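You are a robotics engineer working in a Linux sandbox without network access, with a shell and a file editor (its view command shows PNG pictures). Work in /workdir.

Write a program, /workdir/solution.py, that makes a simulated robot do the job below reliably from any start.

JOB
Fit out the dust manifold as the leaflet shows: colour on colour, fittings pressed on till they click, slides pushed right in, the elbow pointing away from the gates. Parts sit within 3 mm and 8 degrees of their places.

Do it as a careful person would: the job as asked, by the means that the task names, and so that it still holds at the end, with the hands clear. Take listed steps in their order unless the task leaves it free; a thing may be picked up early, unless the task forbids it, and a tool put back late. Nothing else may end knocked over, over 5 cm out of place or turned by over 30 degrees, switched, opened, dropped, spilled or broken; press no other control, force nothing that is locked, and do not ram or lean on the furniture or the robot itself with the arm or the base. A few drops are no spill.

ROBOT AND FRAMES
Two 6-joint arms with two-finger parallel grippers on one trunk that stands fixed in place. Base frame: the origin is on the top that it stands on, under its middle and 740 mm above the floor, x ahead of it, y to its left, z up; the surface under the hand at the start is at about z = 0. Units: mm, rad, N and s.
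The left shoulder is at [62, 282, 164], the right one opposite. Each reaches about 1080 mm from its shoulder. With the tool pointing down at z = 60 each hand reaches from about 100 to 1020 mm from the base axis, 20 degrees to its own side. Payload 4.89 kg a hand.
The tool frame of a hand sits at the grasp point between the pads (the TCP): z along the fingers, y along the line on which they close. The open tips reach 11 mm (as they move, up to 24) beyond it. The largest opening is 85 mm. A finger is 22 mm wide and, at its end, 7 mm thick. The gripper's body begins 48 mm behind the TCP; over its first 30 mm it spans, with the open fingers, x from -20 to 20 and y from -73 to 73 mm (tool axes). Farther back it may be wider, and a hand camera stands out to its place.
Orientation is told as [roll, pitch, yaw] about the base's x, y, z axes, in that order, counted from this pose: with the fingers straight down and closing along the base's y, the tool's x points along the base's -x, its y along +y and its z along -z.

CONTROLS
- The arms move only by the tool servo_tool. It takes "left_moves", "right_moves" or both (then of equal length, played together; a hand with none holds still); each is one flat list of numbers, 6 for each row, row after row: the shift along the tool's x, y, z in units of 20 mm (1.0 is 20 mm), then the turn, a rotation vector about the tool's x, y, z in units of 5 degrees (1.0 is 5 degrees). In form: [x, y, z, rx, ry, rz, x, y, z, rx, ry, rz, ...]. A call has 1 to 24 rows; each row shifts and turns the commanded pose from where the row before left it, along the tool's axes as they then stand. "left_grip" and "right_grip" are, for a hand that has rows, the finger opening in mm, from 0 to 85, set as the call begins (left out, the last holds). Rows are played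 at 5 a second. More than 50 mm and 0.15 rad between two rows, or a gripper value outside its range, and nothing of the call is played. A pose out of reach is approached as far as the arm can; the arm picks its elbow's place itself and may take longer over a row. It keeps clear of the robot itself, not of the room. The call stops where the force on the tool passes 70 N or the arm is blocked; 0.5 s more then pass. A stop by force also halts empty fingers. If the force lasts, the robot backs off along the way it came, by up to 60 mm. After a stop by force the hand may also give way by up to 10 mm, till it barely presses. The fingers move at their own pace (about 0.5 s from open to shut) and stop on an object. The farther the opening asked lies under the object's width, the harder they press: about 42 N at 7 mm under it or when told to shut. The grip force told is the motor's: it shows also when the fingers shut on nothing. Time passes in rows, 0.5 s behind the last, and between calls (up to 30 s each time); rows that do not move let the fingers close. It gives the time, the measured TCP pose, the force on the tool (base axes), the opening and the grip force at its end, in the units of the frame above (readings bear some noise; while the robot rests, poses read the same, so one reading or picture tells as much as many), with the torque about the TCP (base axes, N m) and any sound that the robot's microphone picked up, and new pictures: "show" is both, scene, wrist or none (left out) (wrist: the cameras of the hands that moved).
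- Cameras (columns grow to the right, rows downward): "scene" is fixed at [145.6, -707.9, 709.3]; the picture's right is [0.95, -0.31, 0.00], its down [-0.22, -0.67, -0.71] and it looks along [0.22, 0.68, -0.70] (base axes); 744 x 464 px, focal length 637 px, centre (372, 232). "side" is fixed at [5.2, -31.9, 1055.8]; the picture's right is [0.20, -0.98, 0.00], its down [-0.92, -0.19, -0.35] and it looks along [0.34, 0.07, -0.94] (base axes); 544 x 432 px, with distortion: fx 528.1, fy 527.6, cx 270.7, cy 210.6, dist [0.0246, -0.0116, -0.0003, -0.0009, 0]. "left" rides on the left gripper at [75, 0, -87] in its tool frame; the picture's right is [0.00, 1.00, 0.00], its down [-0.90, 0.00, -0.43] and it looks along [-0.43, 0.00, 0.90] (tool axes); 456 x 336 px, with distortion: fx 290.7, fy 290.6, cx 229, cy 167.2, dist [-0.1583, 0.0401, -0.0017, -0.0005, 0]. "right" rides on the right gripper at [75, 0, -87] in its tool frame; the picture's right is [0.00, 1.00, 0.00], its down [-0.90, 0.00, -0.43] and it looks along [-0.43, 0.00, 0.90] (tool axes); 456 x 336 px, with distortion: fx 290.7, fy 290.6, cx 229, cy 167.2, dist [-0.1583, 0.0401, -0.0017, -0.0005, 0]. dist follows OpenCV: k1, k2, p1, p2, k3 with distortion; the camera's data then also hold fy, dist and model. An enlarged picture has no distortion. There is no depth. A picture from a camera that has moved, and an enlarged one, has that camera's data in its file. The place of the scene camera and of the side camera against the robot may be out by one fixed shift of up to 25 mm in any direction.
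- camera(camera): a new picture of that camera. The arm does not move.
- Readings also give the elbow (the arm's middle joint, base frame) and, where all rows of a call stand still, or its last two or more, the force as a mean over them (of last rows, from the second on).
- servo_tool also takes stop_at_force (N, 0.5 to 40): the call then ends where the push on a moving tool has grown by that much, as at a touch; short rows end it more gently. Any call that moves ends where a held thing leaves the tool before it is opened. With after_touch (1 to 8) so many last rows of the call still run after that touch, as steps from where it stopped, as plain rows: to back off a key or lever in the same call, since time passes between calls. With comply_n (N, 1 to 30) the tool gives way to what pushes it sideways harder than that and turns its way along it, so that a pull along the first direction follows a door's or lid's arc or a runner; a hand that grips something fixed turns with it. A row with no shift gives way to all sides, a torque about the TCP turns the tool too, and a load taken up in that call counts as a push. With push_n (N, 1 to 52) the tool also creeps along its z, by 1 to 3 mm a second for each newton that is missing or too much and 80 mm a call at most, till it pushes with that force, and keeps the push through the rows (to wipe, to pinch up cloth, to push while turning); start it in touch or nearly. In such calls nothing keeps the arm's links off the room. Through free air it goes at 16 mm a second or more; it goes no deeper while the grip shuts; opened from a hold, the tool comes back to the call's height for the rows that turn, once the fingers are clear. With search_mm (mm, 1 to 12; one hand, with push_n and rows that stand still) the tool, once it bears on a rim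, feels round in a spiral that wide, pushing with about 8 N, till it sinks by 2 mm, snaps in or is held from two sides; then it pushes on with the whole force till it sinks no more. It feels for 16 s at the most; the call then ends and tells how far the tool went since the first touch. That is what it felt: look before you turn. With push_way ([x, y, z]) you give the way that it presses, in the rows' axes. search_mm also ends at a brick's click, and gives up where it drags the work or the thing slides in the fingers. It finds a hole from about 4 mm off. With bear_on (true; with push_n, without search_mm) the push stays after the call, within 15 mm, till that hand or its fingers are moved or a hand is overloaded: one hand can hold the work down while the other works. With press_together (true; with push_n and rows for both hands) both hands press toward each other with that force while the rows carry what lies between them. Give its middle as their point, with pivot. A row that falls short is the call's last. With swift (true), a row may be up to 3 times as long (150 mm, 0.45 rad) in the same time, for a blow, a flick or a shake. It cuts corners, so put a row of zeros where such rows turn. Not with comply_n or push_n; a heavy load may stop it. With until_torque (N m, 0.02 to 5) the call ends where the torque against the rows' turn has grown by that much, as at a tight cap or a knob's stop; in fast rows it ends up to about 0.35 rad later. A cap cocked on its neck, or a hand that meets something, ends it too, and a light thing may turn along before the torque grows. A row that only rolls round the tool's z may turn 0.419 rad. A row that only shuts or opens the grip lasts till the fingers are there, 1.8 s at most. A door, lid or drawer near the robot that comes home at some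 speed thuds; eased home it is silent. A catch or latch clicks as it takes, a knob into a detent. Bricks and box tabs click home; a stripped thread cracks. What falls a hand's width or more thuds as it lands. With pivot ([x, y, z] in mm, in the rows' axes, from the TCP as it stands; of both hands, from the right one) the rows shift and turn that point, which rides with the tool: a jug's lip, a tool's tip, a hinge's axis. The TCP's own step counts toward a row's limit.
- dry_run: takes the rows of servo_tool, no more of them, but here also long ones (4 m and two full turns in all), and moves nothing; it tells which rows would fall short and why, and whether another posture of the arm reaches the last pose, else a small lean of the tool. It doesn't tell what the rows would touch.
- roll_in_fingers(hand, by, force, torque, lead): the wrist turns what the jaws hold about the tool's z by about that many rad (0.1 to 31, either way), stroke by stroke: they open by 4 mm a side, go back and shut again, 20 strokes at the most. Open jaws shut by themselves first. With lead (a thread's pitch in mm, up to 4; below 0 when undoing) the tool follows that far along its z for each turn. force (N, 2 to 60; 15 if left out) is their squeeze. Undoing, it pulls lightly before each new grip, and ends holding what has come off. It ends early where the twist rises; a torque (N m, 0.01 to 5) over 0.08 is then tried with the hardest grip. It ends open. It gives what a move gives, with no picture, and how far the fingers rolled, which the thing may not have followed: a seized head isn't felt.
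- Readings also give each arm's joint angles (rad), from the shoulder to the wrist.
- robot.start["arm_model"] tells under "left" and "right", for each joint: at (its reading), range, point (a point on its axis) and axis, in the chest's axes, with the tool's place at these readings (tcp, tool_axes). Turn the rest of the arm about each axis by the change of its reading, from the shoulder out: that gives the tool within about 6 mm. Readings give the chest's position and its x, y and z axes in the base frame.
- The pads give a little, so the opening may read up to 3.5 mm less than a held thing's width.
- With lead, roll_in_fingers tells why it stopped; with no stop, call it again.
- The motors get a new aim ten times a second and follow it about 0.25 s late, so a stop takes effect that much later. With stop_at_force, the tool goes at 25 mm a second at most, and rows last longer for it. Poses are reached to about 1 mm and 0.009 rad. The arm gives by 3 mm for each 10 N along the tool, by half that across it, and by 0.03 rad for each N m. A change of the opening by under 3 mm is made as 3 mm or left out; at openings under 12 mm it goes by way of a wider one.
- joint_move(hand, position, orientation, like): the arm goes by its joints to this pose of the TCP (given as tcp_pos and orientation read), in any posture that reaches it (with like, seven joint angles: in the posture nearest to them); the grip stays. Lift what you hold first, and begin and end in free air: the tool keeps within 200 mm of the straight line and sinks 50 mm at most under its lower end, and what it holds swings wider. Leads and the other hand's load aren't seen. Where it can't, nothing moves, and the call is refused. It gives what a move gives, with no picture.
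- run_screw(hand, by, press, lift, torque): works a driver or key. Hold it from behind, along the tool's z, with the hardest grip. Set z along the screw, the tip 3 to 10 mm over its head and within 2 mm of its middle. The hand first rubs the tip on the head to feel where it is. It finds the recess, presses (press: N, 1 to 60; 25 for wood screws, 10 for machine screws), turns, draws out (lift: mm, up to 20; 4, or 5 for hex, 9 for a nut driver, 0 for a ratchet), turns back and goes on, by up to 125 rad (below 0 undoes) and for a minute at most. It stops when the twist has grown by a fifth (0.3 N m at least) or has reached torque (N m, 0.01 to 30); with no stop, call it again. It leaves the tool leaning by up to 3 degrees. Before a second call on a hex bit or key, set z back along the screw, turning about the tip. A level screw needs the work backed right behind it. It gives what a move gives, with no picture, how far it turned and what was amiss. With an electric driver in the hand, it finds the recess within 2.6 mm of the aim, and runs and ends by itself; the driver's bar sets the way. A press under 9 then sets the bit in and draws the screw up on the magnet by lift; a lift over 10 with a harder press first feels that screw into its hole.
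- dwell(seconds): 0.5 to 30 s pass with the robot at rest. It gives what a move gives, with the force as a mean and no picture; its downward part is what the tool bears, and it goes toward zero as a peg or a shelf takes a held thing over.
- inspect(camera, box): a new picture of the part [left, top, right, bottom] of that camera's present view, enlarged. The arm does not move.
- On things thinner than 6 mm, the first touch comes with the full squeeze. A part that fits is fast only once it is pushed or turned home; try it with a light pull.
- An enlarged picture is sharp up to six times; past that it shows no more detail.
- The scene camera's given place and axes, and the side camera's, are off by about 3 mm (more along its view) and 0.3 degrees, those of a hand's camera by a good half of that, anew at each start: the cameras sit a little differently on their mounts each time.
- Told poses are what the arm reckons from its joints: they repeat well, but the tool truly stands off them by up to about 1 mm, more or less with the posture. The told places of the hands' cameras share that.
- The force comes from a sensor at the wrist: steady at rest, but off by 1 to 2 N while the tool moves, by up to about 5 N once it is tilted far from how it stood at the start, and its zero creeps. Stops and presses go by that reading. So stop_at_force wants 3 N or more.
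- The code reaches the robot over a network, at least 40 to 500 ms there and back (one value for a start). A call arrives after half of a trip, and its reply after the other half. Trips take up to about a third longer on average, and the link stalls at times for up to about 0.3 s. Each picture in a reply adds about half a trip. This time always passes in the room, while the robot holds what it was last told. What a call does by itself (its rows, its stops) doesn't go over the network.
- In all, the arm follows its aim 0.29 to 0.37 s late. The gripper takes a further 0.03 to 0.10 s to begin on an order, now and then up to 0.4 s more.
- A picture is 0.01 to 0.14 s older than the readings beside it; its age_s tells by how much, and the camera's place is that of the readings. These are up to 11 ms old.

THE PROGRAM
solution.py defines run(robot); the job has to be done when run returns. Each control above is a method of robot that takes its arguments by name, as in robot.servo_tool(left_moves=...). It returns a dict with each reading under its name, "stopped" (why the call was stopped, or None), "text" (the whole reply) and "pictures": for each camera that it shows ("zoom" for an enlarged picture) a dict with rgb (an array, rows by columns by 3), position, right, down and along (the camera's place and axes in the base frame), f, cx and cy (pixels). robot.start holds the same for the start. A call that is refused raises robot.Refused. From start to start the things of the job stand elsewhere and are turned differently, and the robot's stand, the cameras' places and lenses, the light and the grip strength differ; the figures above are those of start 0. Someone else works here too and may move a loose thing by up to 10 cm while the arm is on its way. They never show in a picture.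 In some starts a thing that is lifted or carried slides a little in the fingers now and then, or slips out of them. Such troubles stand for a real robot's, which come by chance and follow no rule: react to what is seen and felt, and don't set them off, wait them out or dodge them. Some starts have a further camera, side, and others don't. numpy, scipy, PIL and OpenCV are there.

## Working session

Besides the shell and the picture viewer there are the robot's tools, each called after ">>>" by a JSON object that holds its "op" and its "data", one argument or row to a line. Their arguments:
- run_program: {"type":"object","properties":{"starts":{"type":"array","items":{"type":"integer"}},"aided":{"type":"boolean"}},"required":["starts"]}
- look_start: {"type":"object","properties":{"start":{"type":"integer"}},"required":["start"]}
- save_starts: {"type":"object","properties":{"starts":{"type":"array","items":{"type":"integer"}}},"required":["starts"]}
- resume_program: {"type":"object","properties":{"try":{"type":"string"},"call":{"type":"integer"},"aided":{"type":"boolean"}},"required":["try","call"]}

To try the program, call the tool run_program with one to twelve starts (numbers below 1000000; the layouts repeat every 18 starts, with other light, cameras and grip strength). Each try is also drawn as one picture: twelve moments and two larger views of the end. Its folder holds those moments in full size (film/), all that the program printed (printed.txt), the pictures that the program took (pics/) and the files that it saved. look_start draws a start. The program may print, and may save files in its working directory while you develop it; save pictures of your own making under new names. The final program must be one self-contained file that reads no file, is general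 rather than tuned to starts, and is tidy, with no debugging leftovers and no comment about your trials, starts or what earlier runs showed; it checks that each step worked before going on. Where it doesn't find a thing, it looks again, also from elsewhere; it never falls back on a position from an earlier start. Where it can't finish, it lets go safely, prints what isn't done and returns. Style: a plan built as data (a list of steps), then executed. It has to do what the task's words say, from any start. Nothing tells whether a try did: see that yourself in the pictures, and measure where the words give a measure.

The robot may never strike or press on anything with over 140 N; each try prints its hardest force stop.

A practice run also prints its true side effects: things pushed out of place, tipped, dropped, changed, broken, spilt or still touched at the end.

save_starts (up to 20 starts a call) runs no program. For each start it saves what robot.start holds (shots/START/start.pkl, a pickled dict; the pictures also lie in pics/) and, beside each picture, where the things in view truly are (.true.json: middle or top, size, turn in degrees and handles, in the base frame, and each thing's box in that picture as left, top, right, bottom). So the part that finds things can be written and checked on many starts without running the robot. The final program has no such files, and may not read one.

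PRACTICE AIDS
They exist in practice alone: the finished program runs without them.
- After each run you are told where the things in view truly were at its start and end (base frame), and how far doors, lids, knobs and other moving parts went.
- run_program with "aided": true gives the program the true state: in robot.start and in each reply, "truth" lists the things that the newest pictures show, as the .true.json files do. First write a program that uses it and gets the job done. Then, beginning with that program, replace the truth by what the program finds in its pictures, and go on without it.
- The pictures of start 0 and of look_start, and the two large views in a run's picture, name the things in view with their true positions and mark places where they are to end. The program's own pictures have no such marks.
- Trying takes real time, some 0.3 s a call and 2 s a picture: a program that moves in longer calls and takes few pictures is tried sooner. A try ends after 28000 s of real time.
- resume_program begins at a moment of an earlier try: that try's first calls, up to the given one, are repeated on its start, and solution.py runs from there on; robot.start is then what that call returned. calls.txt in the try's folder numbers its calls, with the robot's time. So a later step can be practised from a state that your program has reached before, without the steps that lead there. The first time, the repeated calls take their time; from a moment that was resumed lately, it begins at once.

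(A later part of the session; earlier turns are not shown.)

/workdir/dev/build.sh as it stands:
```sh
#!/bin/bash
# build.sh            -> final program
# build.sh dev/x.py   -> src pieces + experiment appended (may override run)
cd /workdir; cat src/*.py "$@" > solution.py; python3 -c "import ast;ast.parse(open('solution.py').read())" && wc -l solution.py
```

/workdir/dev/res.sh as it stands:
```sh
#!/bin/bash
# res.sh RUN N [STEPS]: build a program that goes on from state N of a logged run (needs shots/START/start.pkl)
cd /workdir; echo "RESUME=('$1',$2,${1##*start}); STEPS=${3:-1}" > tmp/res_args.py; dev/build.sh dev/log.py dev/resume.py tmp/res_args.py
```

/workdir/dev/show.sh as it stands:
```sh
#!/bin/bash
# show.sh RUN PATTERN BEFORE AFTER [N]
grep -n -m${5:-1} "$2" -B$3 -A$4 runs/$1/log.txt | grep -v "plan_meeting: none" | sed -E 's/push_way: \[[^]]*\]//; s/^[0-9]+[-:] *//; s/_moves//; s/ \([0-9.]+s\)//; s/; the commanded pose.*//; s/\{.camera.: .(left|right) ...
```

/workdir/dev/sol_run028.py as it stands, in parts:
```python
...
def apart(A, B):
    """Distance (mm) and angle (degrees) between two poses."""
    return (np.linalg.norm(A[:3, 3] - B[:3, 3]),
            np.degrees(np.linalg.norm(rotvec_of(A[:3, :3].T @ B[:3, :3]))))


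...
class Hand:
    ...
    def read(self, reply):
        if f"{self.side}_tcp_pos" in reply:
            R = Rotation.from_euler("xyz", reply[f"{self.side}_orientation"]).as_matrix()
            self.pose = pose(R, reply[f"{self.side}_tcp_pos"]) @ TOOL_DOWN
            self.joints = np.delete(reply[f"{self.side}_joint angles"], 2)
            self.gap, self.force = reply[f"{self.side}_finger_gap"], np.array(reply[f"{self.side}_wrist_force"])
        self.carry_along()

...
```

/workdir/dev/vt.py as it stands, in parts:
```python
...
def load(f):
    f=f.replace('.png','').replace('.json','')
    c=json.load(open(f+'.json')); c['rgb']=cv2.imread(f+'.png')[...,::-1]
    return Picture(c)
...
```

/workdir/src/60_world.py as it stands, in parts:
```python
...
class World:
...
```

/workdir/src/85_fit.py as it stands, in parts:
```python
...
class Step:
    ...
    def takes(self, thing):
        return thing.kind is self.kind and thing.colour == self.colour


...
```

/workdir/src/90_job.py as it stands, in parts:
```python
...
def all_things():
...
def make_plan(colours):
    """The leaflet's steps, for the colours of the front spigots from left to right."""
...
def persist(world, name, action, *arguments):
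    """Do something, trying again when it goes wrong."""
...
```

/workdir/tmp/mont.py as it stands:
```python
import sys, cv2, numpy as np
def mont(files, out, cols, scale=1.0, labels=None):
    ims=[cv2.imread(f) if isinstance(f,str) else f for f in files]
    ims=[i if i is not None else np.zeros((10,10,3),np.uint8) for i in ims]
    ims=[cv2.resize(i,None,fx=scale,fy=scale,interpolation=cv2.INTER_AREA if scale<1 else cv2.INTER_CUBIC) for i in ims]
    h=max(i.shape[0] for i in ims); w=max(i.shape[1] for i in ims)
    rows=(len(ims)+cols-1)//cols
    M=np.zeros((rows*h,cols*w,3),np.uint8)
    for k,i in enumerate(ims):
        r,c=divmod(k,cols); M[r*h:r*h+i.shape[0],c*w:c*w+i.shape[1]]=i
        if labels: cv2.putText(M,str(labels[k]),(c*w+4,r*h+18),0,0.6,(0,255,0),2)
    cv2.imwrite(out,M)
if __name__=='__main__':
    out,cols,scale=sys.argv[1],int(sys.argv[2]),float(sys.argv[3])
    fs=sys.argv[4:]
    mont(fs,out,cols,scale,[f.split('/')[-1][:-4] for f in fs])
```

```bash
cd /workdir; cat > dev/resume2.py <<'EOF'

# dev: all fitted as in the last state of a logged run of the same layout; one part is proud
def _run(robot):
    now = robot.dwell(seconds=0.5)
    name, start, proud = {626: ('019_start31', 121, 'elbow'), 610: ('027_start65', 119, 'blue cuff')}[min((626, 610), key=lambda t: abs(t - now['t']))]
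    import glob
    robot.start = pickle.load(open(f'/workdir/shots/{start}/start.pkl', 'rb'))
    st = pickle.load(open(max(glob.glob(f'/workdir/runs/{name}/state_*.pkl'), key=lambda f: int(f.split('_')[-1][:-4])), 'rb'))
    world = World(robot, all_things()); world.spigot_colours = st['colours']
    for h in world.hands: h.read(now)
    for k, t in world.things.items():
        t.pose, h, t.seat, t.front_known = st[k]; t.host = h and world.things[h]
    plan = make_plan(world.spigot_colours)
    for s in plan:
        s.part = next((t for t in world.things.values() if t.host is world.things[s.host] and s.takes(t) and apart(t.seat, s.seat)[0] < 10), None)
    world.things[proud].proud = True
    try:
        for step in [s for s in plan if s.part.proud]: persist(world, step.name, carry_out, step)
    except Stuck as e: print('STUCK', e)
    persist(world, 'rest', stand_down)
EOF
dev/build.sh dev/log.py dev/resume2.py
```

```text
2074 solution.py
```

>>> {"op": "resume_program", "data": {
  "try": "029_start121",
  "call": 405
}}

```text
start 121: the program ran to its end; ended at 708 s after 43 calls; force stops 0; side effects: none; picture: runs/035_start121/film.png
truly, at the start (base frame, mm): manifold base middle [327.0, -94.0, 37.0], turned -83.0 degrees; gate slide middle [237.0, -315.0, 29.0], turned -90.0 degrees; gate slide middle [325.0, -315.0, 29.0], turned -90.0 degrees; gate slide middle [413.0, -315.0, 29.0], turned -90.0 degrees; red blast gate middle [325.0, 175.0, 29.0], turned -90.0 degrees; red hose cuff middle [462.0, 252.0, 31.0], turned 120.0 degrees; yellow blast gate middle [422.0, 149.0, 29.0], turned -55.0 degrees; yellow hose cuff middle [141.0, 283.0, 25.0], turned -36.0 degrees; blue blast gate middle [224.0, 136.0, 29.0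], turned -29.0 degrees; blue hose cuff middle [278.0, 324.0, 30.0], turned 89.0 degrees; outlet elbow middle [484.0, -415.0, 23.0], turned -25.0 degrees; blanking cap middle [260.0, -398.0, 18.0], turned -94.0 degrees; blanking cap middle [325.0, -405.0, 18.0], turned -90.0 degrees; leaflet middle [598.0, -119.0, 133.0], turned -88.0 degrees; gate board middle [325.0, 220.0, 5.0], turned -90.0 degrees; slide board middle [325.0, -360.0, 9.0], turned -90.0 degrees
truly, at the end (base frame, mm): manifold base middle [327.0, -94.0, 37.0], turned -83.0 degrees; gate slide middle [270.0, -10.0, 90.0], turned -83.0 degrees; gate slide middle [281.0, -100.0, 90.0], turned -83.0 degrees; gate slide middle [293.0, -189.0, 90.0], turned -83.0 degrees; red blast gate middle [280.0, -9.0, 82.0], turned -83.0 degrees; red hose cuff middle [280.0, -9.0, 114.0], turned 81.0 degrees; yellow blast gate middle [292.0, -98.0, 82.0], turned -83.0 degrees; yellow hose cuff middle [292.0, -98.0, 114.0], turned -103.0 degrees; blue blast gate middle [303.0, -187.0, 82.0], turned -83.0 degrees; blue hose cuff middle [303.0, -187.0, 114.0], turned -33.0 degrees; outlet elbow middle [385.0, -86.0, 96.0], turned -83.0 degrees; blanking cap middle [386.0, -177.0, 71.0], turned -133.0 degrees; blanking cap middle [364.0, 2.0, 71.0], turned -62.0 degrees; slide board middle [325.0, -360.0, 9.0], turned -90.0 degrees
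elbow: the elbow does not click home
```

>>> {"op": "resume_program", "data": {
  "try": "029_start119",
  "call": 382
}}

```text
start 119: the program ran to its end; ended at 637 s after 15 calls; force stops 0; side effects: none; picture: runs/036_start119/film.png
truly, at the start (base frame, mm): manifold base middle [402.0, 14.0, 37.0], turned -74.0 degrees; gate slide middle [287.0, -215.0, 29.0], turned -90.0 degrees; gate slide middle [375.0, -215.0, 29.0], turned -90.0 degrees; gate slide middle [463.0, -215.0, 29.0], turned -90.0 degrees; red blast gate middle [341.0, 296.0, 29.0], turned -179.0 degrees; red hose cuff middle [504.0, 414.0, 29.0], turned -150.0 degrees; yellow blast gate middle [516.0, 303.0, 25.0], turned -93.0 degrees; yellow hose cuff middle [234.0, 341.0, 30.0], turned 41.0 degrees; blue blast gate middle [254.0, 238.0, 27.0], turned -175.0 degrees; blue hose cuff middle [429.0, 377.0, 34.0], turned -147.0 degrees; outlet elbow middle [459.0, -367.0, 24.0], turned 11.0 degrees; blanking cap middle [287.0, -305.0, 18.0], turned -90.0 degrees; blanking cap middle [375.0, -305.0, 18.0], turned -90.0 degrees; leaflet middle [648.0, 17.0, 133.0], turned -92.0 degrees; slide board middle [375.0, -260.0, 9.0], turned -90.0 degrees; gate board middle [375.0, 320.0, 5.0], turned -90.0 degrees
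truly, at the end (base frame, mm): manifold base middle [402.0, 14.0, 37.0], turned -74.0 degrees; gate slide middle [358.0, 1.0, 90.0], turned -74.0 degrees; gate slide middle [382.0, -86.0, 90.0], turned -74.0 degrees; gate slide middle [333.0, 87.0, 90.0], turned -75.0 degrees; red blast gate middle [343.0, 90.0, 82.0], turned -75.0 degrees; red hose cuff middle [343.0, 90.0, 114.0], turned -176.0 degrees; yellow blast gate middle [367.0, 4.0, 82.0], turned -74.0 degrees; yellow hose cuff middle [367.0, 4.0, 114.0], turned 94.0 degrees; blue blast gate middle [392.0, -83.0, 82.0], turned -74.0 degrees; blue hose cuff middle [392.0, -83.0, 114.0], turned 171.0 degrees; outlet elbow middle [458.0, 29.0, 96.0], turned -75.0 degrees; blanking cap middle [473.0, -60.0, 71.0], turned -76.0 degrees; blanking cap middle [424.0, 113.0, 71.0], turned -59.0 degrees; gate board middle [375.0, 320.0, 5.0], turned -90.0 degrees
```

```bash
cd /workdir; dev/show.sh 036_start119 "== STEP" 0 30 | cut -c1-230 | grep -v "pic[0-9]"; dev/show.sh 035_start121 "== STEP" 0 90 | cut -c1-150 | grep "heard\|choose\|^elbow\|check_place"
```

```text
== STEP blue cuff
#2 t613.4 {left: 4} -> [421.2, -56.7, 238.9] [0.0, 0.262, 0.697] F[0.1, 1.0, -0.3] gap 56.9 
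> refit: blue cuff 0.72 [391.3 -81.9 89.2] yaw -74.1 tilt 0.0 moved [-0.6 -0.7 1.4] 0.0deg
> check_place: blue cuff proud True [0. 0. 0.]
#4 t615.1 {left: 1, left_grip: 26.0} -> [421.1, -56.8, 238.6] [0.002, 0.26, 0.695] F[0.0, 1.0, -0.3] gap 25.9 
#5 t616.5 {left: 3} -> [391.6, -81.9, 246.8] [0.002, 0.0, 0.548] F[1.0, 1.3, -0.2] gap 25.6 
#6 t618.3 {left: 5} -> [391.8, -81.3, 177.8] [0.002, 0.002, 0.539] F[1.3, 1.5, 0.7] gap 25.6 
#7 t620.9 {left: 13, stop_at_force: 5} -> [392.2, -80.9, 164.0] [0.002, 0.002, 0.539] F[1.2, 1.9, 1.1] gap 25.9 ["stopped in row 10 (left hand): touch
#8 t622.7 {left: 5, push_n: 15.7, } -> [392.6, -81.2, 163.5] [0.0, 0.0, 0.539] F[-0.2, 3.5, 15.6] gap 26.4 
#9 t625.3 {left: 5, push_n: 25.7, } -> [392.6, -80.6, 162.8] [0.0, -0.005, 0.539] F[-2.3, 6.3, 26.4] gap 23.6 [heard: snap]
#10 t626.8 {left: 4, push_n: 1.7, } -> [392.4, -80.7, 163.0] [-0.002, -0.002, 0.539] F[1.4, 1.7, 0.4] gap 26.4 [stopped in row 4 (left hand): the held thing left the tool
#11 t628.0 {left: 2} -> [392.3, -80.8, 177.1] [-0.002, -0.004, 0.539] F[1.4, 1.8, -0.2] gap 26.4 
#12 t629.6 {left: 4} -> [391.9, -81.4, 246.8] [0.0, 0.005, 0.539] F[1.4, 1.7, -0.7] gap 26.4 
> press_home: blue cuff
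> refit: blue cuff 0.61 [391.9 -81.5 88. ] yaw -74.3 tilt 0.0 moved [ 0. -0.4 0.2] 0.2deg
> check_place: blue cuff proud False [0. 0. 0.]
#14 t635.1 {left: 20} -> [382.8, 646.3, 261.4] [-0.003, -0.002, 0.957] F[1.3, 1.4, 0.0] gap 26.4 
#15 t637.4 {right: 7} -> [382.0, -646.0, 259.3] [-0.005, -0.004, -0.961] F[-0.1, 0.5, 0.1] gap 56.9 
> check_place: elbow proud True [0. 0. 0.]
elbow: the elbow does not click home
> choose_grasp: elbow left pitch 0 w 44 cost 1434 [ 0. 0. 28.5] yaw -90.0 tilt 180.0
> choose_grasp: elbow left pitch 0 w 44 cost 489 [ 0. 0. 28.5] yaw -90.0 tilt 180.0
#37 t694.6 {left: 5, push_n: 22.2, } -> [376.3, -86.5, 93.3] [-0.058, 0.065, 0.138] F[-4.9, 4.7, 22.4] gap 44.3 [heard: snap]
> check_place: elbow proud False [0. 0. 0.]
```

```bash
cd /workdir; dev/build.sh; cp solution.py dev/sol_run037.py
```

```text
2002 solution.py
```

>>> {"op": "run_program", "data": {
  "starts": [110,112,114,116,117,118,139,137,138,131,133,142]
}}

```text
start 110: the program ran to its end; ended at 608 s after 376 calls; force stops 0; side effects: none; picture: runs/037_start110/film.png
truly, at the start (base frame, mm): manifold base middle [266.0, -31.0, 37.0], turned 126.0 degrees; gate slide middle [186.0, -265.0, 29.0], turned -90.0 degrees; gate slide middle [277.0, -277.0, 30.0], turned 2.0 degrees; gate slide middle [399.0, -276.0, 22.0], turned 101.0 degrees; red blast gate middle [293.0, 239.0, 29.0], turned -178.0 degrees; red hose cuff middle [396.0, 287.0, 34.0], turned 86.0 degrees; yellow blast gate middle [399.0, 190.0, 26.0], turned 158.0 degrees; yellow hose cuff middle [86.0, 234.0, 25.0], turned -139.0 degrees; blue blast gate middle [187.0, 225.0, 29.0], turned -90.0 degrees; blue hose cuff middle [235.0, 377.0, 30.0], turned 173.0 degrees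; outlet elbow middle [472.0, -373.0, 20.0], turned -3.0 degrees; blanking cap middle [187.0, -355.0, 18.0], turned -90.0 degrees; blanking cap middle [275.0, -355.0, 18.0], turned -90.0 degrees; leaflet middle [556.0, -47.0, 133.0], turned -89.0 degrees; slide board middle [275.0, -310.0, 9.0], turned -90.0 degrees; gate board middle [275.0, 270.0, 5.0], turned -90.0 degrees
truly, at the end (base frame, mm): manifold base middle [265.0, -31.0, 37.0], turned 126.0 degrees; gate slide middle [356.0, -77.0, 90.0], turned 126.0 degrees; gate slide middle [251.0, 69.0, 90.0], turned 126.0 degrees; gate slide middle [303.0, -4.0, 90.0], turned 126.0 degrees; red blast gate middle [347.0, -83.0, 82.0], turned 126.0 degrees; red hose cuff middle [347.0, -83.0, 114.0], turned 47.0 degrees; yellow blast gate middle [295.0, -10.0, 82.0], turned 126.0 degrees; yellow hose cuff middle [295.0, -10.0, 114.0], turned -150.0 degrees; blue blast gate middle [242.0, 63.0, 82.0], turned 126.0 degrees; blue hose cuff middle [242.0, 63.0, 114.0], turned 89.0 degrees; outlet elbow middle [218.0, -65.0, 96.0], turned 126.0 degrees; blanking cap middle [174.0, 14.0, 71.0], turned -16.0 degrees; blanking cap middle [279.0, -132.0, 71.0], turned -31.0 degrees; slide board middle [275.0, -310.0, 9.0], turned -90.0 degrees
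yellow gate: the yellow gate is not where it was

start 112: the program ran to its end; ended at 791 s after 517 calls; force stops 0; side effects: none; picture: runs/037_start112/film.png
truly, at the start (base frame, mm): manifold base middle [342.0, -64.0, 37.0], turned -12.0 degrees; gate slide middle [295.0, -257.0, 29.0], turned -96.0 degrees; gate slide middle [383.0, -267.0, 29.0], turned -96.0 degrees; gate slide middle [470.0, -277.0, 29.0], turned -96.0 degrees; red blast gate middle [379.0, 161.0, 25.0], turned 11.0 degrees; red hose cuff middle [490.0, 378.0, 29.0], turned 52.0 degrees; yellow blast gate middle [463.0, 225.0, 29.0], turned -90.0 degrees; yellow hose cuff middle [201.0, 336.0, 25.0], turned -89.0 degrees; blue blast gate middle [283.0, 216.0, 29.0], turned 31.0 degrees; blue hose cuff middle [375.0, 315.0, 34.0], turned -90.0 degrees; outlet elbow middle [475.0, -387.0, 30.0], turned -161.0 degrees; blanking cap middle [286.0, -347.0, 18.0], turned -96.0 degrees; blanking cap middle [384.0, -349.0, 18.0], turned -47.0 degrees; leaflet middle [640.0, -59.0, 133.0], turned -90.0 degrees; gate board middle [375.0, 270.0, 5.0], turned -90.0 degrees; slide board middle [378.0, -312.0, 9.0], turned -96.0 degrees
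truly, at the end (base frame, mm): manifold base middle [342.0, -64.0, 37.0], turned -12.0 degrees; gate slide middle [333.0, -110.0, 90.0], turned -12.0 degrees; gate slide middle [421.0, -128.0, 90.0], turned -12.0 degrees; gate slide middle [245.0, -91.0, 90.0], turned -12.0 degrees; red blast gate middle [247.0, -81.0, 82.0], turned -12.0 degrees; red hose cuff middle [247.0, -81.0, 114.0], turned 71.0 degrees; yellow blast gate middle [335.0, -100.0, 82.0], turned -12.0 degrees; yellow hose cuff middle [335.0, -100.0, 114.0], turned 35.0 degrees; blue blast gate middle [423.0, -118.0, 82.0], turned -12.0 degrees; blue hose cuff middle [423.0, -118.0, 114.0], turned -101.0 degrees; outlet elbow middle [354.0, -8.0, 96.0], turned -10.0 degrees; blanking cap middle [440.0, -36.0, 71.0], turned -48.0 degrees; blanking cap middle [264.0, 1.0, 71.0], turned -20.0 degrees; slide board middle [378.0, -312.0, 9.0], turned -96.0 degrees
red cuff: the red cuff is not where it was
red cuff: the red cuff is not where it was
red cuff: the red cuff is not where it was
red cuff: the red cuff is not where it was
red cuff: the red cuff is not where it was
red cuff: the red cuff is not where it was
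red cuff: the red cuff is not where it was

start 114: the program ran to its end; ended at 632 s after 387 calls; force stops 0; side effects: none; picture: runs/037_start114/film.png
truly, at the start (base frame, mm): manifold base middle [238.0, -29.0, 37.0], turned 122.0 degrees; gate slide middle [174.0, -270.0, 29.0], turned 148.0 degrees; gate slide middle [275.0, -265.0, 29.0], turned -90.0 degrees; gate slide middle [402.0, -258.0, 21.0], turned -11.0 degrees; red blast gate middle [275.0, 225.0, 29.0], turned -90.0 degrees; red hose cuff middle [415.0, 341.0, 30.0], turned -54.0 degrees; yellow blast gate middle [363.0, 225.0, 29.0], turned -90.0 degrees; yellow hose cuff middle [51.0, 265.0, 25.0], turned -16.0 degrees; blue blast gate middle [187.0, 225.0, 29.0], turned -90.0 degrees; blue hose cuff middle [275.0, 315.0, 34.0], turned -90.0 degrees; outlet elbow middle [359.0, -408.0, 27.0], turned -54.0 degrees; blanking cap middle [187.0, -355.0, 18.0], turned -90.0 degrees; blanking cap middle [275.0, -355.0, 18.0], turned -90.0 degrees; leaflet middle [543.0, 24.0, 133.0], turned -94.0 degrees; slide board middle [275.0, -310.0, 9.0], turned -90.0 degrees; gate board middle [275.0, 270.0, 5.0], turned -90.0 degrees
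truly, at the end (base frame, mm): manifold base middle [237.0, -29.0, 37.0], turned 122.0 degrees; gate slide middle [229.0, 72.0, 90.0], turned 122.0 degrees; gate slide middle [324.0, -82.0, 90.0], turned 122.0 degrees; red blast gate middle [315.0, -87.0, 82.0], turned 122.0 degrees; red hose cuff middle [315.0, -87.0, 114.0], turned -57.0 degrees; yellow blast gate middle [268.0, -10.0, 82.0], turned 121.0 degrees; yellow hose cuff middle [268.0, -10.0, 114.0], turned -74.0 degrees; blue blast gate middle [220.0, 66.0, 82.0], turned 122.0 degrees; blue hose cuff middle [220.0, 66.0, 114.0], turned -150.0 degrees; outlet elbow middle [188.0, -60.0, 96.0], turned 122.0 degrees; blanking cap middle [149.0, 22.0, 71.0], turned -44.0 degrees; blanking cap middle [244.0, -131.0, 71.0], turned -36.0 degrees; slide board middle [275.0, -310.0, 9.0], turned -90.0 degrees
elbow: the elbow slipped out of the fingers
blue cuff: the blue cuff is not where it was

start 116: the program ran to its end; ended at 592 s after 404 calls; force stops 0; side effects: none; picture: runs/037_start116/film.png
truly, at the start (base frame, mm): manifold base middle [258.0, -39.0, 37.0], turned -86.0 degrees; gate slide middle [187.0, -265.0, 29.0], turned -90.0 degrees; gate slide middle [275.0, -265.0, 29.0], turned -90.0 degrees; gate slide middle [404.0, -250.0, 20.0], turned 166.0 degrees; red blast gate middle [275.0, 225.0, 29.0], turned -90.0 degrees; red hose cuff middle [398.0, 367.0, 30.0], turned 21.0 degrees; yellow blast gate middle [372.0, 194.0, 29.0], turned -104.0 degrees; yellow hose cuff middle [40.0, 292.0, 25.0], turned 159.0 degrees; blue blast gate middle [149.0, 181.0, 26.0], turned -123.0 degrees; blue hose cuff middle [226.0, 358.0, 34.0], turned -50.0 degrees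; outlet elbow middle [442.0, -469.0, 20.0], turned -56.0 degrees; blanking cap middle [187.0, -355.0, 18.0], turned -90.0 degrees; blanking cap middle [275.0, -355.0, 18.0], turned -90.0 degrees; leaflet middle [544.0, 1.0, 133.0], turned -88.0 degrees; slide board middle [275.0, -310.0, 9.0], turned -90.0 degrees; gate board middle [275.0, 270.0, 5.0], turned -90.0 degrees
truly, at the end (base frame, mm): manifold base middle [258.0, -39.0, 37.0], turned -86.0 degrees; gate slide middle [205.0, 47.0, 90.0], turned -86.0 degrees; gate slide middle [212.0, -42.0, 90.0], turned -86.0 degrees; gate slide middle [219.0, -132.0, 90.0], turned -86.0 degrees; red blast gate middle [216.0, 48.0, 82.0], turned -86.0 degrees; red hose cuff middle [216.0, 48.0, 114.0], turned -46.0 degrees; yellow blast gate middle [222.0, -42.0, 82.0], turned -86.0 degrees; yellow hose cuff middle [222.0, -42.0, 114.0], turned 116.0 degrees; blue blast gate middle [229.0, -131.0, 82.0], turned -86.0 degrees; blue hose cuff middle [229.0, -131.0, 114.0], turned -163.0 degrees; outlet elbow middle [316.0, -35.0, 96.0], turned -85.0 degrees; blanking cap middle [313.0, -125.0, 71.0], turned -49.0 degrees; blanking cap middle [299.0, 54.0, 71.0], turned -25.0 degrees; slide board middle [275.0, -310.0, 9.0], turned -90.0 degrees
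left cap: the fingers did not close on the cap 2
left cap: the cap 2 is not where it was

start 117: the program ran to its end; ended at 694 s after 395 calls; force stops 0; side effects: none; picture: runs/037_start117/film.png
truly, at the start (base frame, mm): manifold base middle [261.0, -48.0, 37.0], turned 164.0 degrees; gate slide middle [178.0, -298.0, 29.0], turned 76.0 degrees; gate slide middle [295.0, -230.0, 12.0], turned 40.0 degrees; gate slide middle [362.0, -315.0, 29.0], turned -94.0 degrees; red blast gate middle [275.0, 175.0, 29.0], turned -90.0 degrees; red hose cuff middle [415.0, 280.0, 30.0], turned -98.0 degrees; yellow blast gate middle [401.0, 140.0, 27.0], turned -160.0 degrees; yellow hose cuff middle [129.0, 288.0, 29.0], turned 52.0 degrees; blue blast gate middle [187.0, 175.0, 29.0], turned -90.0 degrees; blue hose cuff middle [275.0, 265.0, 34.0], turned -90.0 degrees; outlet elbow middle [359.0, -389.0, 29.0], turned 45.0 degrees; blanking cap middle [180.0, -392.0, 18.0], turned -94.0 degrees; blanking cap middle [268.0, -398.0, 18.0], turned -94.0 degrees; leaflet middle [545.0, -70.0, 133.0], turned -90.0 degrees; gate board middle [275.0, 220.0, 5.0], turned -90.0 degrees; slide board middle [271.0, -353.0, 9.0], turned -94.0 degrees
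truly, at the end (base frame, mm): manifold base middle [260.0, -48.0, 37.0], turned 164.0 degrees; gate slide middle [273.0, -3.0, 90.0], turned 165.0 degrees; gate slide middle [360.0, -27.0, 90.0], turned 164.0 degrees; gate slide middle [186.0, 21.0, 90.0], turned 165.0 degrees; red blast gate middle [357.0, -37.0, 82.0], turned 164.0 degrees; red hose cuff middle [357.0, -37.0, 114.0], turned -67.0 degrees; yellow blast gate middle [270.0, -13.0, 82.0], turned 165.0 degrees; yellow hose cuff middle [270.0, -13.0, 114.0], turned -10.0 degrees; blue blast gate middle [184.0, 11.0, 82.0], turned 164.0 degrees; blue hose cuff middle [184.0, 11.0, 114.0], turned -120.0 degrees; outlet elbow middle [245.0, -104.0, 96.0], turned 166.0 degrees; blanking cap middle [161.0, -69.0, 71.0], turned -111.0 degrees; blanking cap middle [334.0, -118.0, 71.0], turned -126.0 degrees; slide board middle [272.0, -353.0, 9.0], turned -94.0 degrees
yellow gate's slide: the right hand did not arrive: it fell short
red cuff: the red cuff is not where it was

start 118: the program ran to its end; ended at 683 s after 430 calls; force stops 0; side effects: none; picture: runs/037_start118/film.png
truly, at the start (base frame, mm): manifold base middle [268.0, 53.0, 37.0], turned 175.0 degrees; gate slide middle [187.0, -265.0, 29.0], turned -90.0 degrees; gate slide middle [275.0, -265.0, 29.0], turned -90.0 degrees; gate slide middle [363.0, -265.0, 29.0], turned -90.0 degrees; red blast gate middle [275.0, 225.0, 29.0], turned -90.0 degrees; red hose cuff middle [412.0, 316.0, 31.0], turned 99.0 degrees; yellow blast gate middle [377.0, 242.0, 29.0], turned 17.0 degrees; yellow hose cuff middle [183.0, 329.0, 34.0], turned -156.0 degrees; blue blast gate middle [154.0, 225.0, 29.0],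 turned -165.0 degrees; blue hose cuff middle [272.0, 341.0, 34.0], turned -4.0 degrees; outlet elbow middle [416.0, -381.0, 23.0], turned -15.0 degrees; blanking cap middle [187.0, -355.0, 18.0], turned -90.0 degrees; blanking cap middle [266.0, -336.0, 18.0], turned 134.0 degrees; leaflet middle [555.0, -47.0, 133.0], turned -89.0 degrees; slide board middle [275.0, -310.0, 9.0], turned -90.0 degrees; gate board middle [275.0, 270.0, 5.0], turned -90.0 degrees
truly, at the end (base frame, mm): manifold base middle [268.0, 52.0, 37.0], turned 175.0 degrees; gate slide middle [362.0, 91.0, 90.0], turned 175.0 degrees; gate slide middle [272.0, 98.0, 90.0], turned 175.0 degrees; gate slide middle [182.0, 106.0, 90.0], turned 175.0 degrees; red blast gate middle [360.0, 80.0, 82.0], turned 175.0 degrees; red hose cuff middle [360.0, 80.0, 114.0], turned 23.0 degrees; yellow blast gate middle [271.0, 88.0, 82.0], turned 175.0 degrees; yellow hose cuff middle [271.0, 88.0, 114.0], turned 173.0 degrees; blue blast gate middle [181.0, 95.0, 82.0], turned 175.0 degrees; blue hose cuff middle [181.0, 95.0, 114.0], turned -22.0 degrees; outlet elbow middle [263.0, -6.0, 96.0], turned 175.0 degrees; blanking cap middle [174.0, 12.0, 71.0], turned -33.0 degrees; blanking cap middle [353.0, -3.0, 71.0], turned -170.0 degrees; slide board middle [275.0, -310.0, 9.0], turned -90.0 degrees
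blue gate's slide: the part has to be gripped anew
red cuff: the red cuff is not where it was
yellow cuff: the yellow cuff is not where it was
blue cuff: the blue cuff is not where it was

start 139: the program ran to its end; ended at 559 s after 373 calls; force stops 0; side effects: none; picture: runs/037_start139/film.png
truly, at the start (base frame, mm): manifold base middle [327.0, -94.0, 37.0], turned -83.0 degrees; gate slide middle [237.0, -315.0, 29.0], turned -90.0 degrees; gate slide middle [325.0, -315.0, 29.0], turned -90.0 degrees; gate slide middle [413.0, -315.0, 29.0], turned -90.0 degrees; red blast gate middle [325.0, 175.0, 29.0], turned -90.0 degrees; red hose cuff middle [462.0, 252.0, 31.0], turned 120.0 degrees; yellow blast gate middle [422.0, 149.0, 29.0], turned -55.0 degrees; yellow hose cuff middle [141.0, 283.0, 25.0], turned -36.0 degrees; blue blast gate middle [224.0, 136.0, 29.0], turned -29.0 degrees; blue hose cuff middle [278.0, 324.0, 30.0], turned 89.0 degrees; outlet elbow middle [484.0, -415.0, 23.0], turned -25.0 degrees; blanking cap middle [260.0, -398.0, 18.0], turned -94.0 degrees; blanking cap middle [325.0, -405.0, 18.0], turned -90.0 degrees; leaflet middle [598.0, -119.0, 133.0], turned -88.0 degrees; gate board middle [325.0, 220.0, 5.0], turned -90.0 degrees; slide board middle [325.0, -360.0, 9.0], turned -90.0 degrees
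truly, at the end (base frame, mm): manifold base middle [328.0, -94.0, 37.0], turned -83.0 degrees; gate slide middle [271.0, -11.0, 90.0], turned -83.0 degrees; gate slide middle [282.0, -100.0, 90.0], turned -83.0 degrees; gate slide middle [294.0, -189.0, 90.0], turned -83.0 degrees; red blast gate middle [281.0, -9.0, 82.0], turned -83.0 degrees; red hose cuff middle [281.0, -9.0, 114.0], turned 97.0 degrees; yellow blast gate middle [292.0, -98.0, 82.0], turned -83.0 degrees; yellow hose cuff middle [292.0, -98.0, 114.0], turned -104.0 degrees; blue blast gate middle [304.0, -188.0, 82.0], turned -83.0 degrees; blue hose cuff middle [304.0, -188.0, 114.0], turned -23.0 degrees; outlet elbow middle [385.0, -87.0, 96.0], turned -83.0 degrees; blanking cap middle [387.0, -177.0, 71.0], turned -130.0 degrees; blanking cap middle [364.0, 1.0, 71.0], turned -49.0 degrees; slide board middle [325.0, -360.0, 9.0], turned -90.0 degrees

start 137: the program ran to its end; ended at 628 s after 385 calls; force stops 0; side effects: none; picture: runs/037_start137/film.png
truly, at the start (base frame, mm): manifold base middle [402.0, 14.0, 37.0], turned -74.0 degrees; gate slide middle [287.0, -215.0, 29.0], turned -90.0 degrees; gate slide middle [375.0, -215.0, 29.0], turned -90.0 degrees; gate slide middle [463.0, -215.0, 29.0], turned -90.0 degrees; red blast gate middle [341.0, 296.0, 29.0], turned -179.0 degrees; red hose cuff middle [504.0, 414.0, 29.0], turned -150.0 degrees; yellow blast gate middle [516.0, 303.0, 25.0], turned -93.0 degrees; yellow hose cuff middle [234.0, 341.0, 30.0], turned 41.0 degrees; blue blast gate middle [254.0, 238.0, 27.0], turned -175.0 degrees; blue hose cuff middle [429.0, 377.0, 34.0], turned -147.0 degrees; outlet elbow middle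 [459.0, -367.0, 24.0], turned 11.0 degrees; blanking cap middle [287.0, -305.0, 18.0], turned -90.0 degrees; blanking cap middle [375.0, -305.0, 18.0], turned -90.0 degrees; leaflet middle [648.0, 17.0, 133.0], turned -92.0 degrees; slide board middle [375.0, -260.0, 9.0], turned -90.0 degrees; gate board middle [375.0, 320.0, 5.0], turned -90.0 degrees
truly, at the end (base frame, mm): manifold base middle [403.0, 14.0, 37.0], turned -74.0 degrees; gate slide middle [382.0, -85.0, 90.0], turned -75.0 degrees; gate slide middle [358.0, 2.0, 90.0], turned -75.0 degrees; gate slide middle [334.0, 89.0, 90.0], turned -75.0 degrees; red blast gate middle [344.0, 91.0, 82.0], turned -75.0 degrees; red hose cuff middle [344.0, 91.0, 114.0], turned 147.0 degrees; yellow blast gate middle [368.0, 5.0, 82.0], turned -75.0 degrees; yellow hose cuff middle [368.0, 5.0, 114.0], turned 88.0 degrees; blue blast gate middle [392.0, -82.0, 82.0], turned -74.0 degrees; blue hose cuff middle [392.0, -82.0, 114.0], turned 167.0 degrees; outlet elbow middle [459.0, 30.0, 96.0], turned -74.0 degrees; blanking cap middle [473.0, -60.0, 71.0], turned -46.0 degrees; blanking cap middle [425.0, 114.0, 71.0], turned -70.0 degrees; gate board middle [375.0, 320.0, 5.0], turned -90.0 degrees
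blue gate: the blue gate slipped out of the fingers

start 138: the program ran to its end; ended at 618 s after 398 calls; force stops 0; side effects: none; picture: runs/037_start138/film.png
truly, at the start (base frame, mm): manifold base middle [288.0, 22.0, 37.0], turned 11.0 degrees; gate slide middle [230.0, -265.0, 29.0], turned 134.0 degrees; gate slide middle [331.0, -213.0, 22.0], turned 24.0 degrees; gate slide middle [447.0, -213.0, 22.0], turned -39.0 degrees; red blast gate middle [334.0, 220.0, 29.0], turned -94.0 degrees; red hose cuff middle [452.0, 336.0, 34.0], turned -69.0 degrees; yellow blast gate middle [422.0, 213.0, 29.0], turned -94.0 degrees; yellow hose cuff middle [135.0, 296.0, 25.0], turned 115.0 degrees; blue blast gate middle [238.0, 244.0, 29.0], turned -86.0 degrees; blue hose cuff middle [343.0, 342.0, 34.0], turned 2.0 degrees; outlet elbow middle [456.0, -390.0, 26.0], turned -64.0 degrees; blanking cap middle [246.0, -351.0, 18.0], turned -86.0 degrees; blanking cap middle [333.0, -345.0, 18.0], turned -86.0 degrees; leaflet middle [595.0, -20.0, 133.0], turned -90.0 degrees; gate board middle [337.0, 265.0, 5.0], turned -94.0 degrees; slide board middle [330.0, -300.0, 9.0], turned -86.0 degrees
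truly, at the end (base frame, mm): manifold base middle [288.0, 22.0, 37.0], turned 11.0 degrees; gate slide middle [209.0, -40.0, 90.0], turned 11.0 degrees; gate slide middle [297.0, -23.0, 90.0], turned 11.0 degrees; gate slide middle [386.0, -6.0, 90.0], turned 11.0 degrees; red blast gate middle [207.0, -30.0, 82.0], turned 11.0 degrees; red hose cuff middle [207.0, -30.0, 114.0], turned -113.0 degrees; yellow blast gate middle [295.0, -13.0, 82.0], turned 11.0 degrees; yellow hose cuff middle [295.0, -13.0, 114.0], turned 126.0 degrees; blue blast gate middle [383.0, 4.0, 82.0], turned 11.0 degrees; blue hose cuff middle [383.0, 4.0, 114.0], turned -70.0 degrees; outlet elbow middle [277.0, 79.0, 96.0], turned 11.0 degrees; blanking cap middle [367.0, 87.0, 71.0], turned -1.0 degrees; blanking cap middle [191.0, 52.0, 71.0], turned -46.0 degrees; slide board middle [330.0, -300.0, 9.0], turned -86.0 degrees
left cap: the fingers did not close on the cap 2
left cap: the cap 2 is not where it was

start 131: the program ran to its end; ended at 661 s after 396 calls; force stops 0; side effects: none; picture: runs/037_start131/film.png
truly, at the start (base frame, mm): manifold base middle [347.0, -5.0, 37.0], turned -165.0 degrees; gate slide middle [287.0, -265.0, 29.0], turned -90.0 degrees; gate slide middle [384.0, -194.0, 12.0], turned -93.0 degrees; gate slide middle [479.0, -264.0, 29.0], turned -42.0 degrees; red blast gate middle [375.0, 225.0, 29.0], turned -90.0 degrees; red hose cuff middle [304.0, 327.0, 34.0], turned -15.0 degrees; yellow blast gate middle [490.0, 179.0, 27.0], turned 141.0 degrees; yellow hose cuff middle [171.0, 330.0, 25.0], turned 73.0 degrees; blue blast gate middle [276.0, 184.0, 29.0], turned 50.0 degrees; blue hose cuff middle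 [473.0, 297.0, 34.0], turned -125.0 degrees; outlet elbow middle [518.0, -334.0, 25.0], turned 111.0 degrees; blanking cap middle [305.0, -208.0, 15.0], turned -180.0 degrees; blanking cap middle [320.0, -343.0, 18.0], turned -157.0 degrees; leaflet middle [657.0, 7.0, 133.0], turned -90.0 degrees; gate board middle [375.0, 270.0, 5.0], turned -90.0 degrees; slide board middle [375.0, -310.0, 9.0], turned -90.0 degrees
truly, at the end (base frame, mm): manifold base middle [310.0, -50.0, 37.0], turned -165.0 degrees; gate slide middle [298.0, -6.0, 90.0], turned -166.0 degrees; gate slide middle [211.0, -28.0, 90.0], turned -165.0 degrees; gate slide middle [386.0, 17.0, 90.0], turned -165.0 degrees; red blast gate middle [388.0, 7.0, 82.0], turned -165.0 degrees; red hose cuff middle [388.0, 7.0, 114.0], turned -76.0 degrees; yellow blast gate middle [301.0, -16.0, 82.0], turned -165.0 degrees; yellow hose cuff middle [301.0, -16.0, 114.0], turned 41.0 degrees; blue blast gate middle [214.0, -38.0, 82.0], turned -165.0 degrees; blue hose cuff middle [214.0, -38.0, 114.0], turned -167.0 degrees; outlet elbow middle [324.0, -107.0, 96.0], turned -166.0 degrees; blanking cap middle [409.0, -74.0, 71.0], turned -125.0 degrees; blanking cap middle [235.0, -120.0, 71.0], turned -122.0 degrees; slide board middle [375.0, -310.0, 9.0], turned -90.0 degrees
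left cap: the base is not where it was

start 133: the program ran to its end; ended at 685 s after 375 calls; force stops 0; side effects: none; picture: runs/037_start133/film.png
truly, at the start (base frame, mm): manifold base middle [243.0, 8.0, 37.0], turned -146.0 degrees; gate slide middle [187.0, -215.0, 29.0], turned -90.0 degrees; gate slide middle [298.0, -203.0, 29.0], turned -132.0 degrees; gate slide middle [396.0, -205.0, 23.0], turned 97.0 degrees; red blast gate middle [278.0, 280.0, 29.0], turned -86.0 degrees; red hose cuff middle [415.0, 374.0, 30.0], turned -80.0 degrees; yellow blast gate middle [366.0, 286.0, 29.0], turned -86.0 degrees; blue blast gate middle [188.0, 233.0, 29.0], turned -91.0 degrees; blue hose cuff middle [328.0, 381.0, 34.0], turned 138.0 degrees; outlet elbow middle [390.0, -296.0, 29.0], turned -102.0 degrees; blanking cap middle [193.0, -275.0, 18.0], turned -79.0 degrees; blanking cap middle [275.0, -305.0, 18.0], turned -90.0 degrees; leaflet middle [549.0, 76.0, 133.0], turned -90.0 degrees; gate board middle [276.0, 325.0, 5.0], turned -86.0 degrees; slide board middle [275.0, -260.0, 9.0], turned -90.0 degrees
truly, at the end (base frame, mm): manifold base middle [243.0, 8.0, 37.0], turned -146.0 degrees; gate slide middle [291.0, 97.0, 90.0], turned -146.0 degrees; gate slide middle [142.0, -4.0, 90.0], turned -146.0 degrees; gate slide middle [216.0, 46.0, 90.0], turned -145.0 degrees; red blast gate middle [297.0, 89.0, 82.0], turned -146.0 degrees; red hose cuff middle [297.0, 89.0, 114.0], turned -130.0 degrees; yellow blast gate middle [222.0, 38.0, 82.0], turned -145.0 degrees; yellow hose cuff middle [222.0, 38.0, 114.0], turned 33.0 degrees; blue blast gate middle [148.0, -13.0, 82.0], turned -145.0 degrees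; blue hose cuff middle [148.0, -13.0, 114.0], turned 121.0 degrees; outlet elbow middle [275.0, -40.0, 96.0], turned -146.0 degrees; blanking cap middle [195.0, -82.0, 71.0], turned -44.0 degrees; blanking cap middle [344.0, 19.0, 71.0], turned -102.0 degrees; gate board middle [276.0, 325.0, 5.0], turned -86.0 degrees

start 142: the program ran to its end; ended at 646 s after 403 calls; force stops 0; side effects: none; picture: runs/037_start142/film.png
truly, at the start (base frame, mm): manifold base middle [364.0, -15.0, 37.0], turned -118.0 degrees; gate slide middle [283.0, -252.0, 29.0], turned -97.0 degrees; gate slide middle [385.0, -239.0, 26.0], turned -63.0 degrees; gate slide middle [503.0, -267.0, 19.0], turned 3.0 degrees; red blast gate middle [375.0, 225.0, 29.0], turned -90.0 degrees; red hose cuff middle [461.0, 379.0, 30.0], turned -17.0 degrees; yellow blast gate middle [463.0, 225.0, 29.0], turned -90.0 degrees; yellow hose cuff middle [124.0, 185.0, 25.0], turned -51.0 degrees; blue blast gate middle [285.0, 247.0, 29.0], turned 95.0 degrees; blue hose cuff middle [300.0, 346.0, 34.0], turned 85.0 degrees; outlet elbow middle [453.0, -367.0, 30.0], turned -55.0 degrees; blanking cap middle [273.0, -341.0, 18.0], turned -97.0 degrees; blanking cap middle [363.0, -324.0, 18.0], turned 101.0 degrees; slide board middle [365.0, -307.0, 9.0], turned -97.0 degrees; leaflet middle [648.0, 18.0, 133.0], turned -93.0 degrees; gate board middle [375.0, 270.0, 5.0], turned -90.0 degrees
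truly, at the end (base frame, mm): manifold base middle [365.0, -15.0, 37.0], turned -118.0 degrees; gate slide middle [282.0, -72.0, 90.0], turned -118.0 degrees; gate slide middle [324.0, 7.0, 90.0], turned -118.0 degrees; gate slide middle [366.0, 86.0, 90.0], turned -119.0 degrees; red blast gate middle [375.0, 82.0, 82.0], turned -119.0 degrees; red hose cuff middle [375.0, 82.0, 114.0], turned 71.0 degrees; yellow blast gate middle [333.0, 2.0, 82.0], turned -119.0 degrees; yellow hose cuff middle [333.0, 2.0, 114.0], turned -84.0 degrees; blue blast gate middle [290.0, -77.0, 82.0], turned -118.0 degrees; blue hose cuff middle [290.0, -77.0, 114.0], turned 54.0 degrees; outlet elbow middle [416.0, -42.0, 96.0], turned -118.0 degrees; blanking cap middle [365.0, -117.0, 71.0], turned -47.0 degrees; blanking cap middle [449.0, 42.0, 71.0], turned 121.0 degrees; slide board middle [365.0, -307.0, 9.0], turned -97.0 degrees
yellow gate: the yellow gate slipped out of the fingers
```

```bash
cd /workdir; ls runs/037_start114/pics/*.png | tail -12 | xargs -n1 basename | tr '\n' ' '; python3 tmp/mont.py tmp/m.png 4 0.7 $(ls runs/037_start114/pics/*.png | tail -8); ls runs/037_start112/pics/*.png | xargs -n1 basename | tail -n 110 | sed 's/.png//' | tr '\n' ' '
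```

```text
407_zoom.png 409_zoom.png 411_zoom.png 413_zoom.png 415_zoom.png 417_zoom.png 419_zoom.png 421_zoom.png 423_zoom.png 426_zoom.png 428_zoom.png 430_zoom.png 293_zoom 296_zoom 307_zoom 310_zoom 314_left 315_zoom 318_left 320_left 322_left 324_left 326_left 328_left 331_left 332_zoom 334_zoom 338_left 339_zoom 341_left 343_left 346_left 348_left 350_left 352_left 354_left 355_zoom 357_zoom 362_left 363_zoom 365_left 367_left 369_left 371_left 373_left 375_left 378_left 379_zoom 381_zoom 385_left 386_zoom 388_left 390_left 392_left 394_left 397_left 399_left 401_left 402_zoom 404_zoom 408_left 409_zoom 411_left 413_left 416_left 418_left 420_left 422_left 424_left 425_zoom 427_zoom 431_left 432_zoom 435_left 437_left 439_left 441_left 443_left 445_left 447_left 448_zoom 450_zoom 455_left 456_zoom 458_left 460_left 462_left 464_left 466_left 468_left 470_left 471_zoom 473_zoom 479_zoom 481_zoom 482_zoom 485_zoom 494_zoom 496_zoom 502_zoom 504_zoom 505_zoom 508_zoom 518_zoom 520_zoom 525_zoom 528_zoom 529_zoom 532_zoom 542_zoom 544_zoom 546_zoom 548_zoom 550_zoom 552_zoom 554_zoom 556_zoom 558_zoom 560_zoom 563_zoom 565_zoom 567_zoom 
```

View /workdir/tmp/m.png

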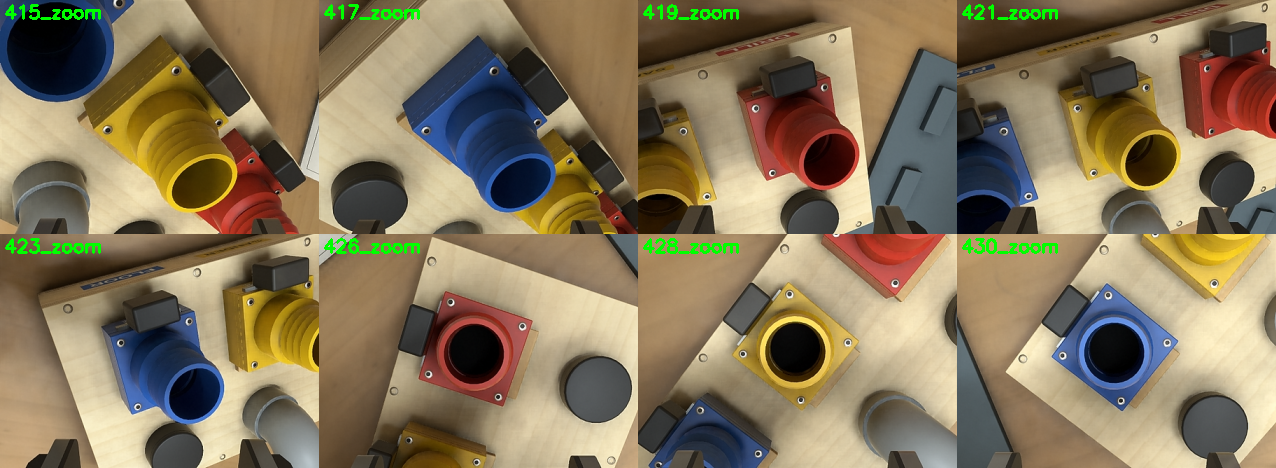

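```bash
cd /workdir; python3 tmp/mont.py tmp/m.png 4 0.7 runs/037_start112/pics/{310_zoom,314_left,315_zoom,331_left,332_zoom,334_zoom,339_zoom,355_zoom,357_zoom,471_zoom,473_zoom,479_zoom}.png
```

```text
(no output)
```

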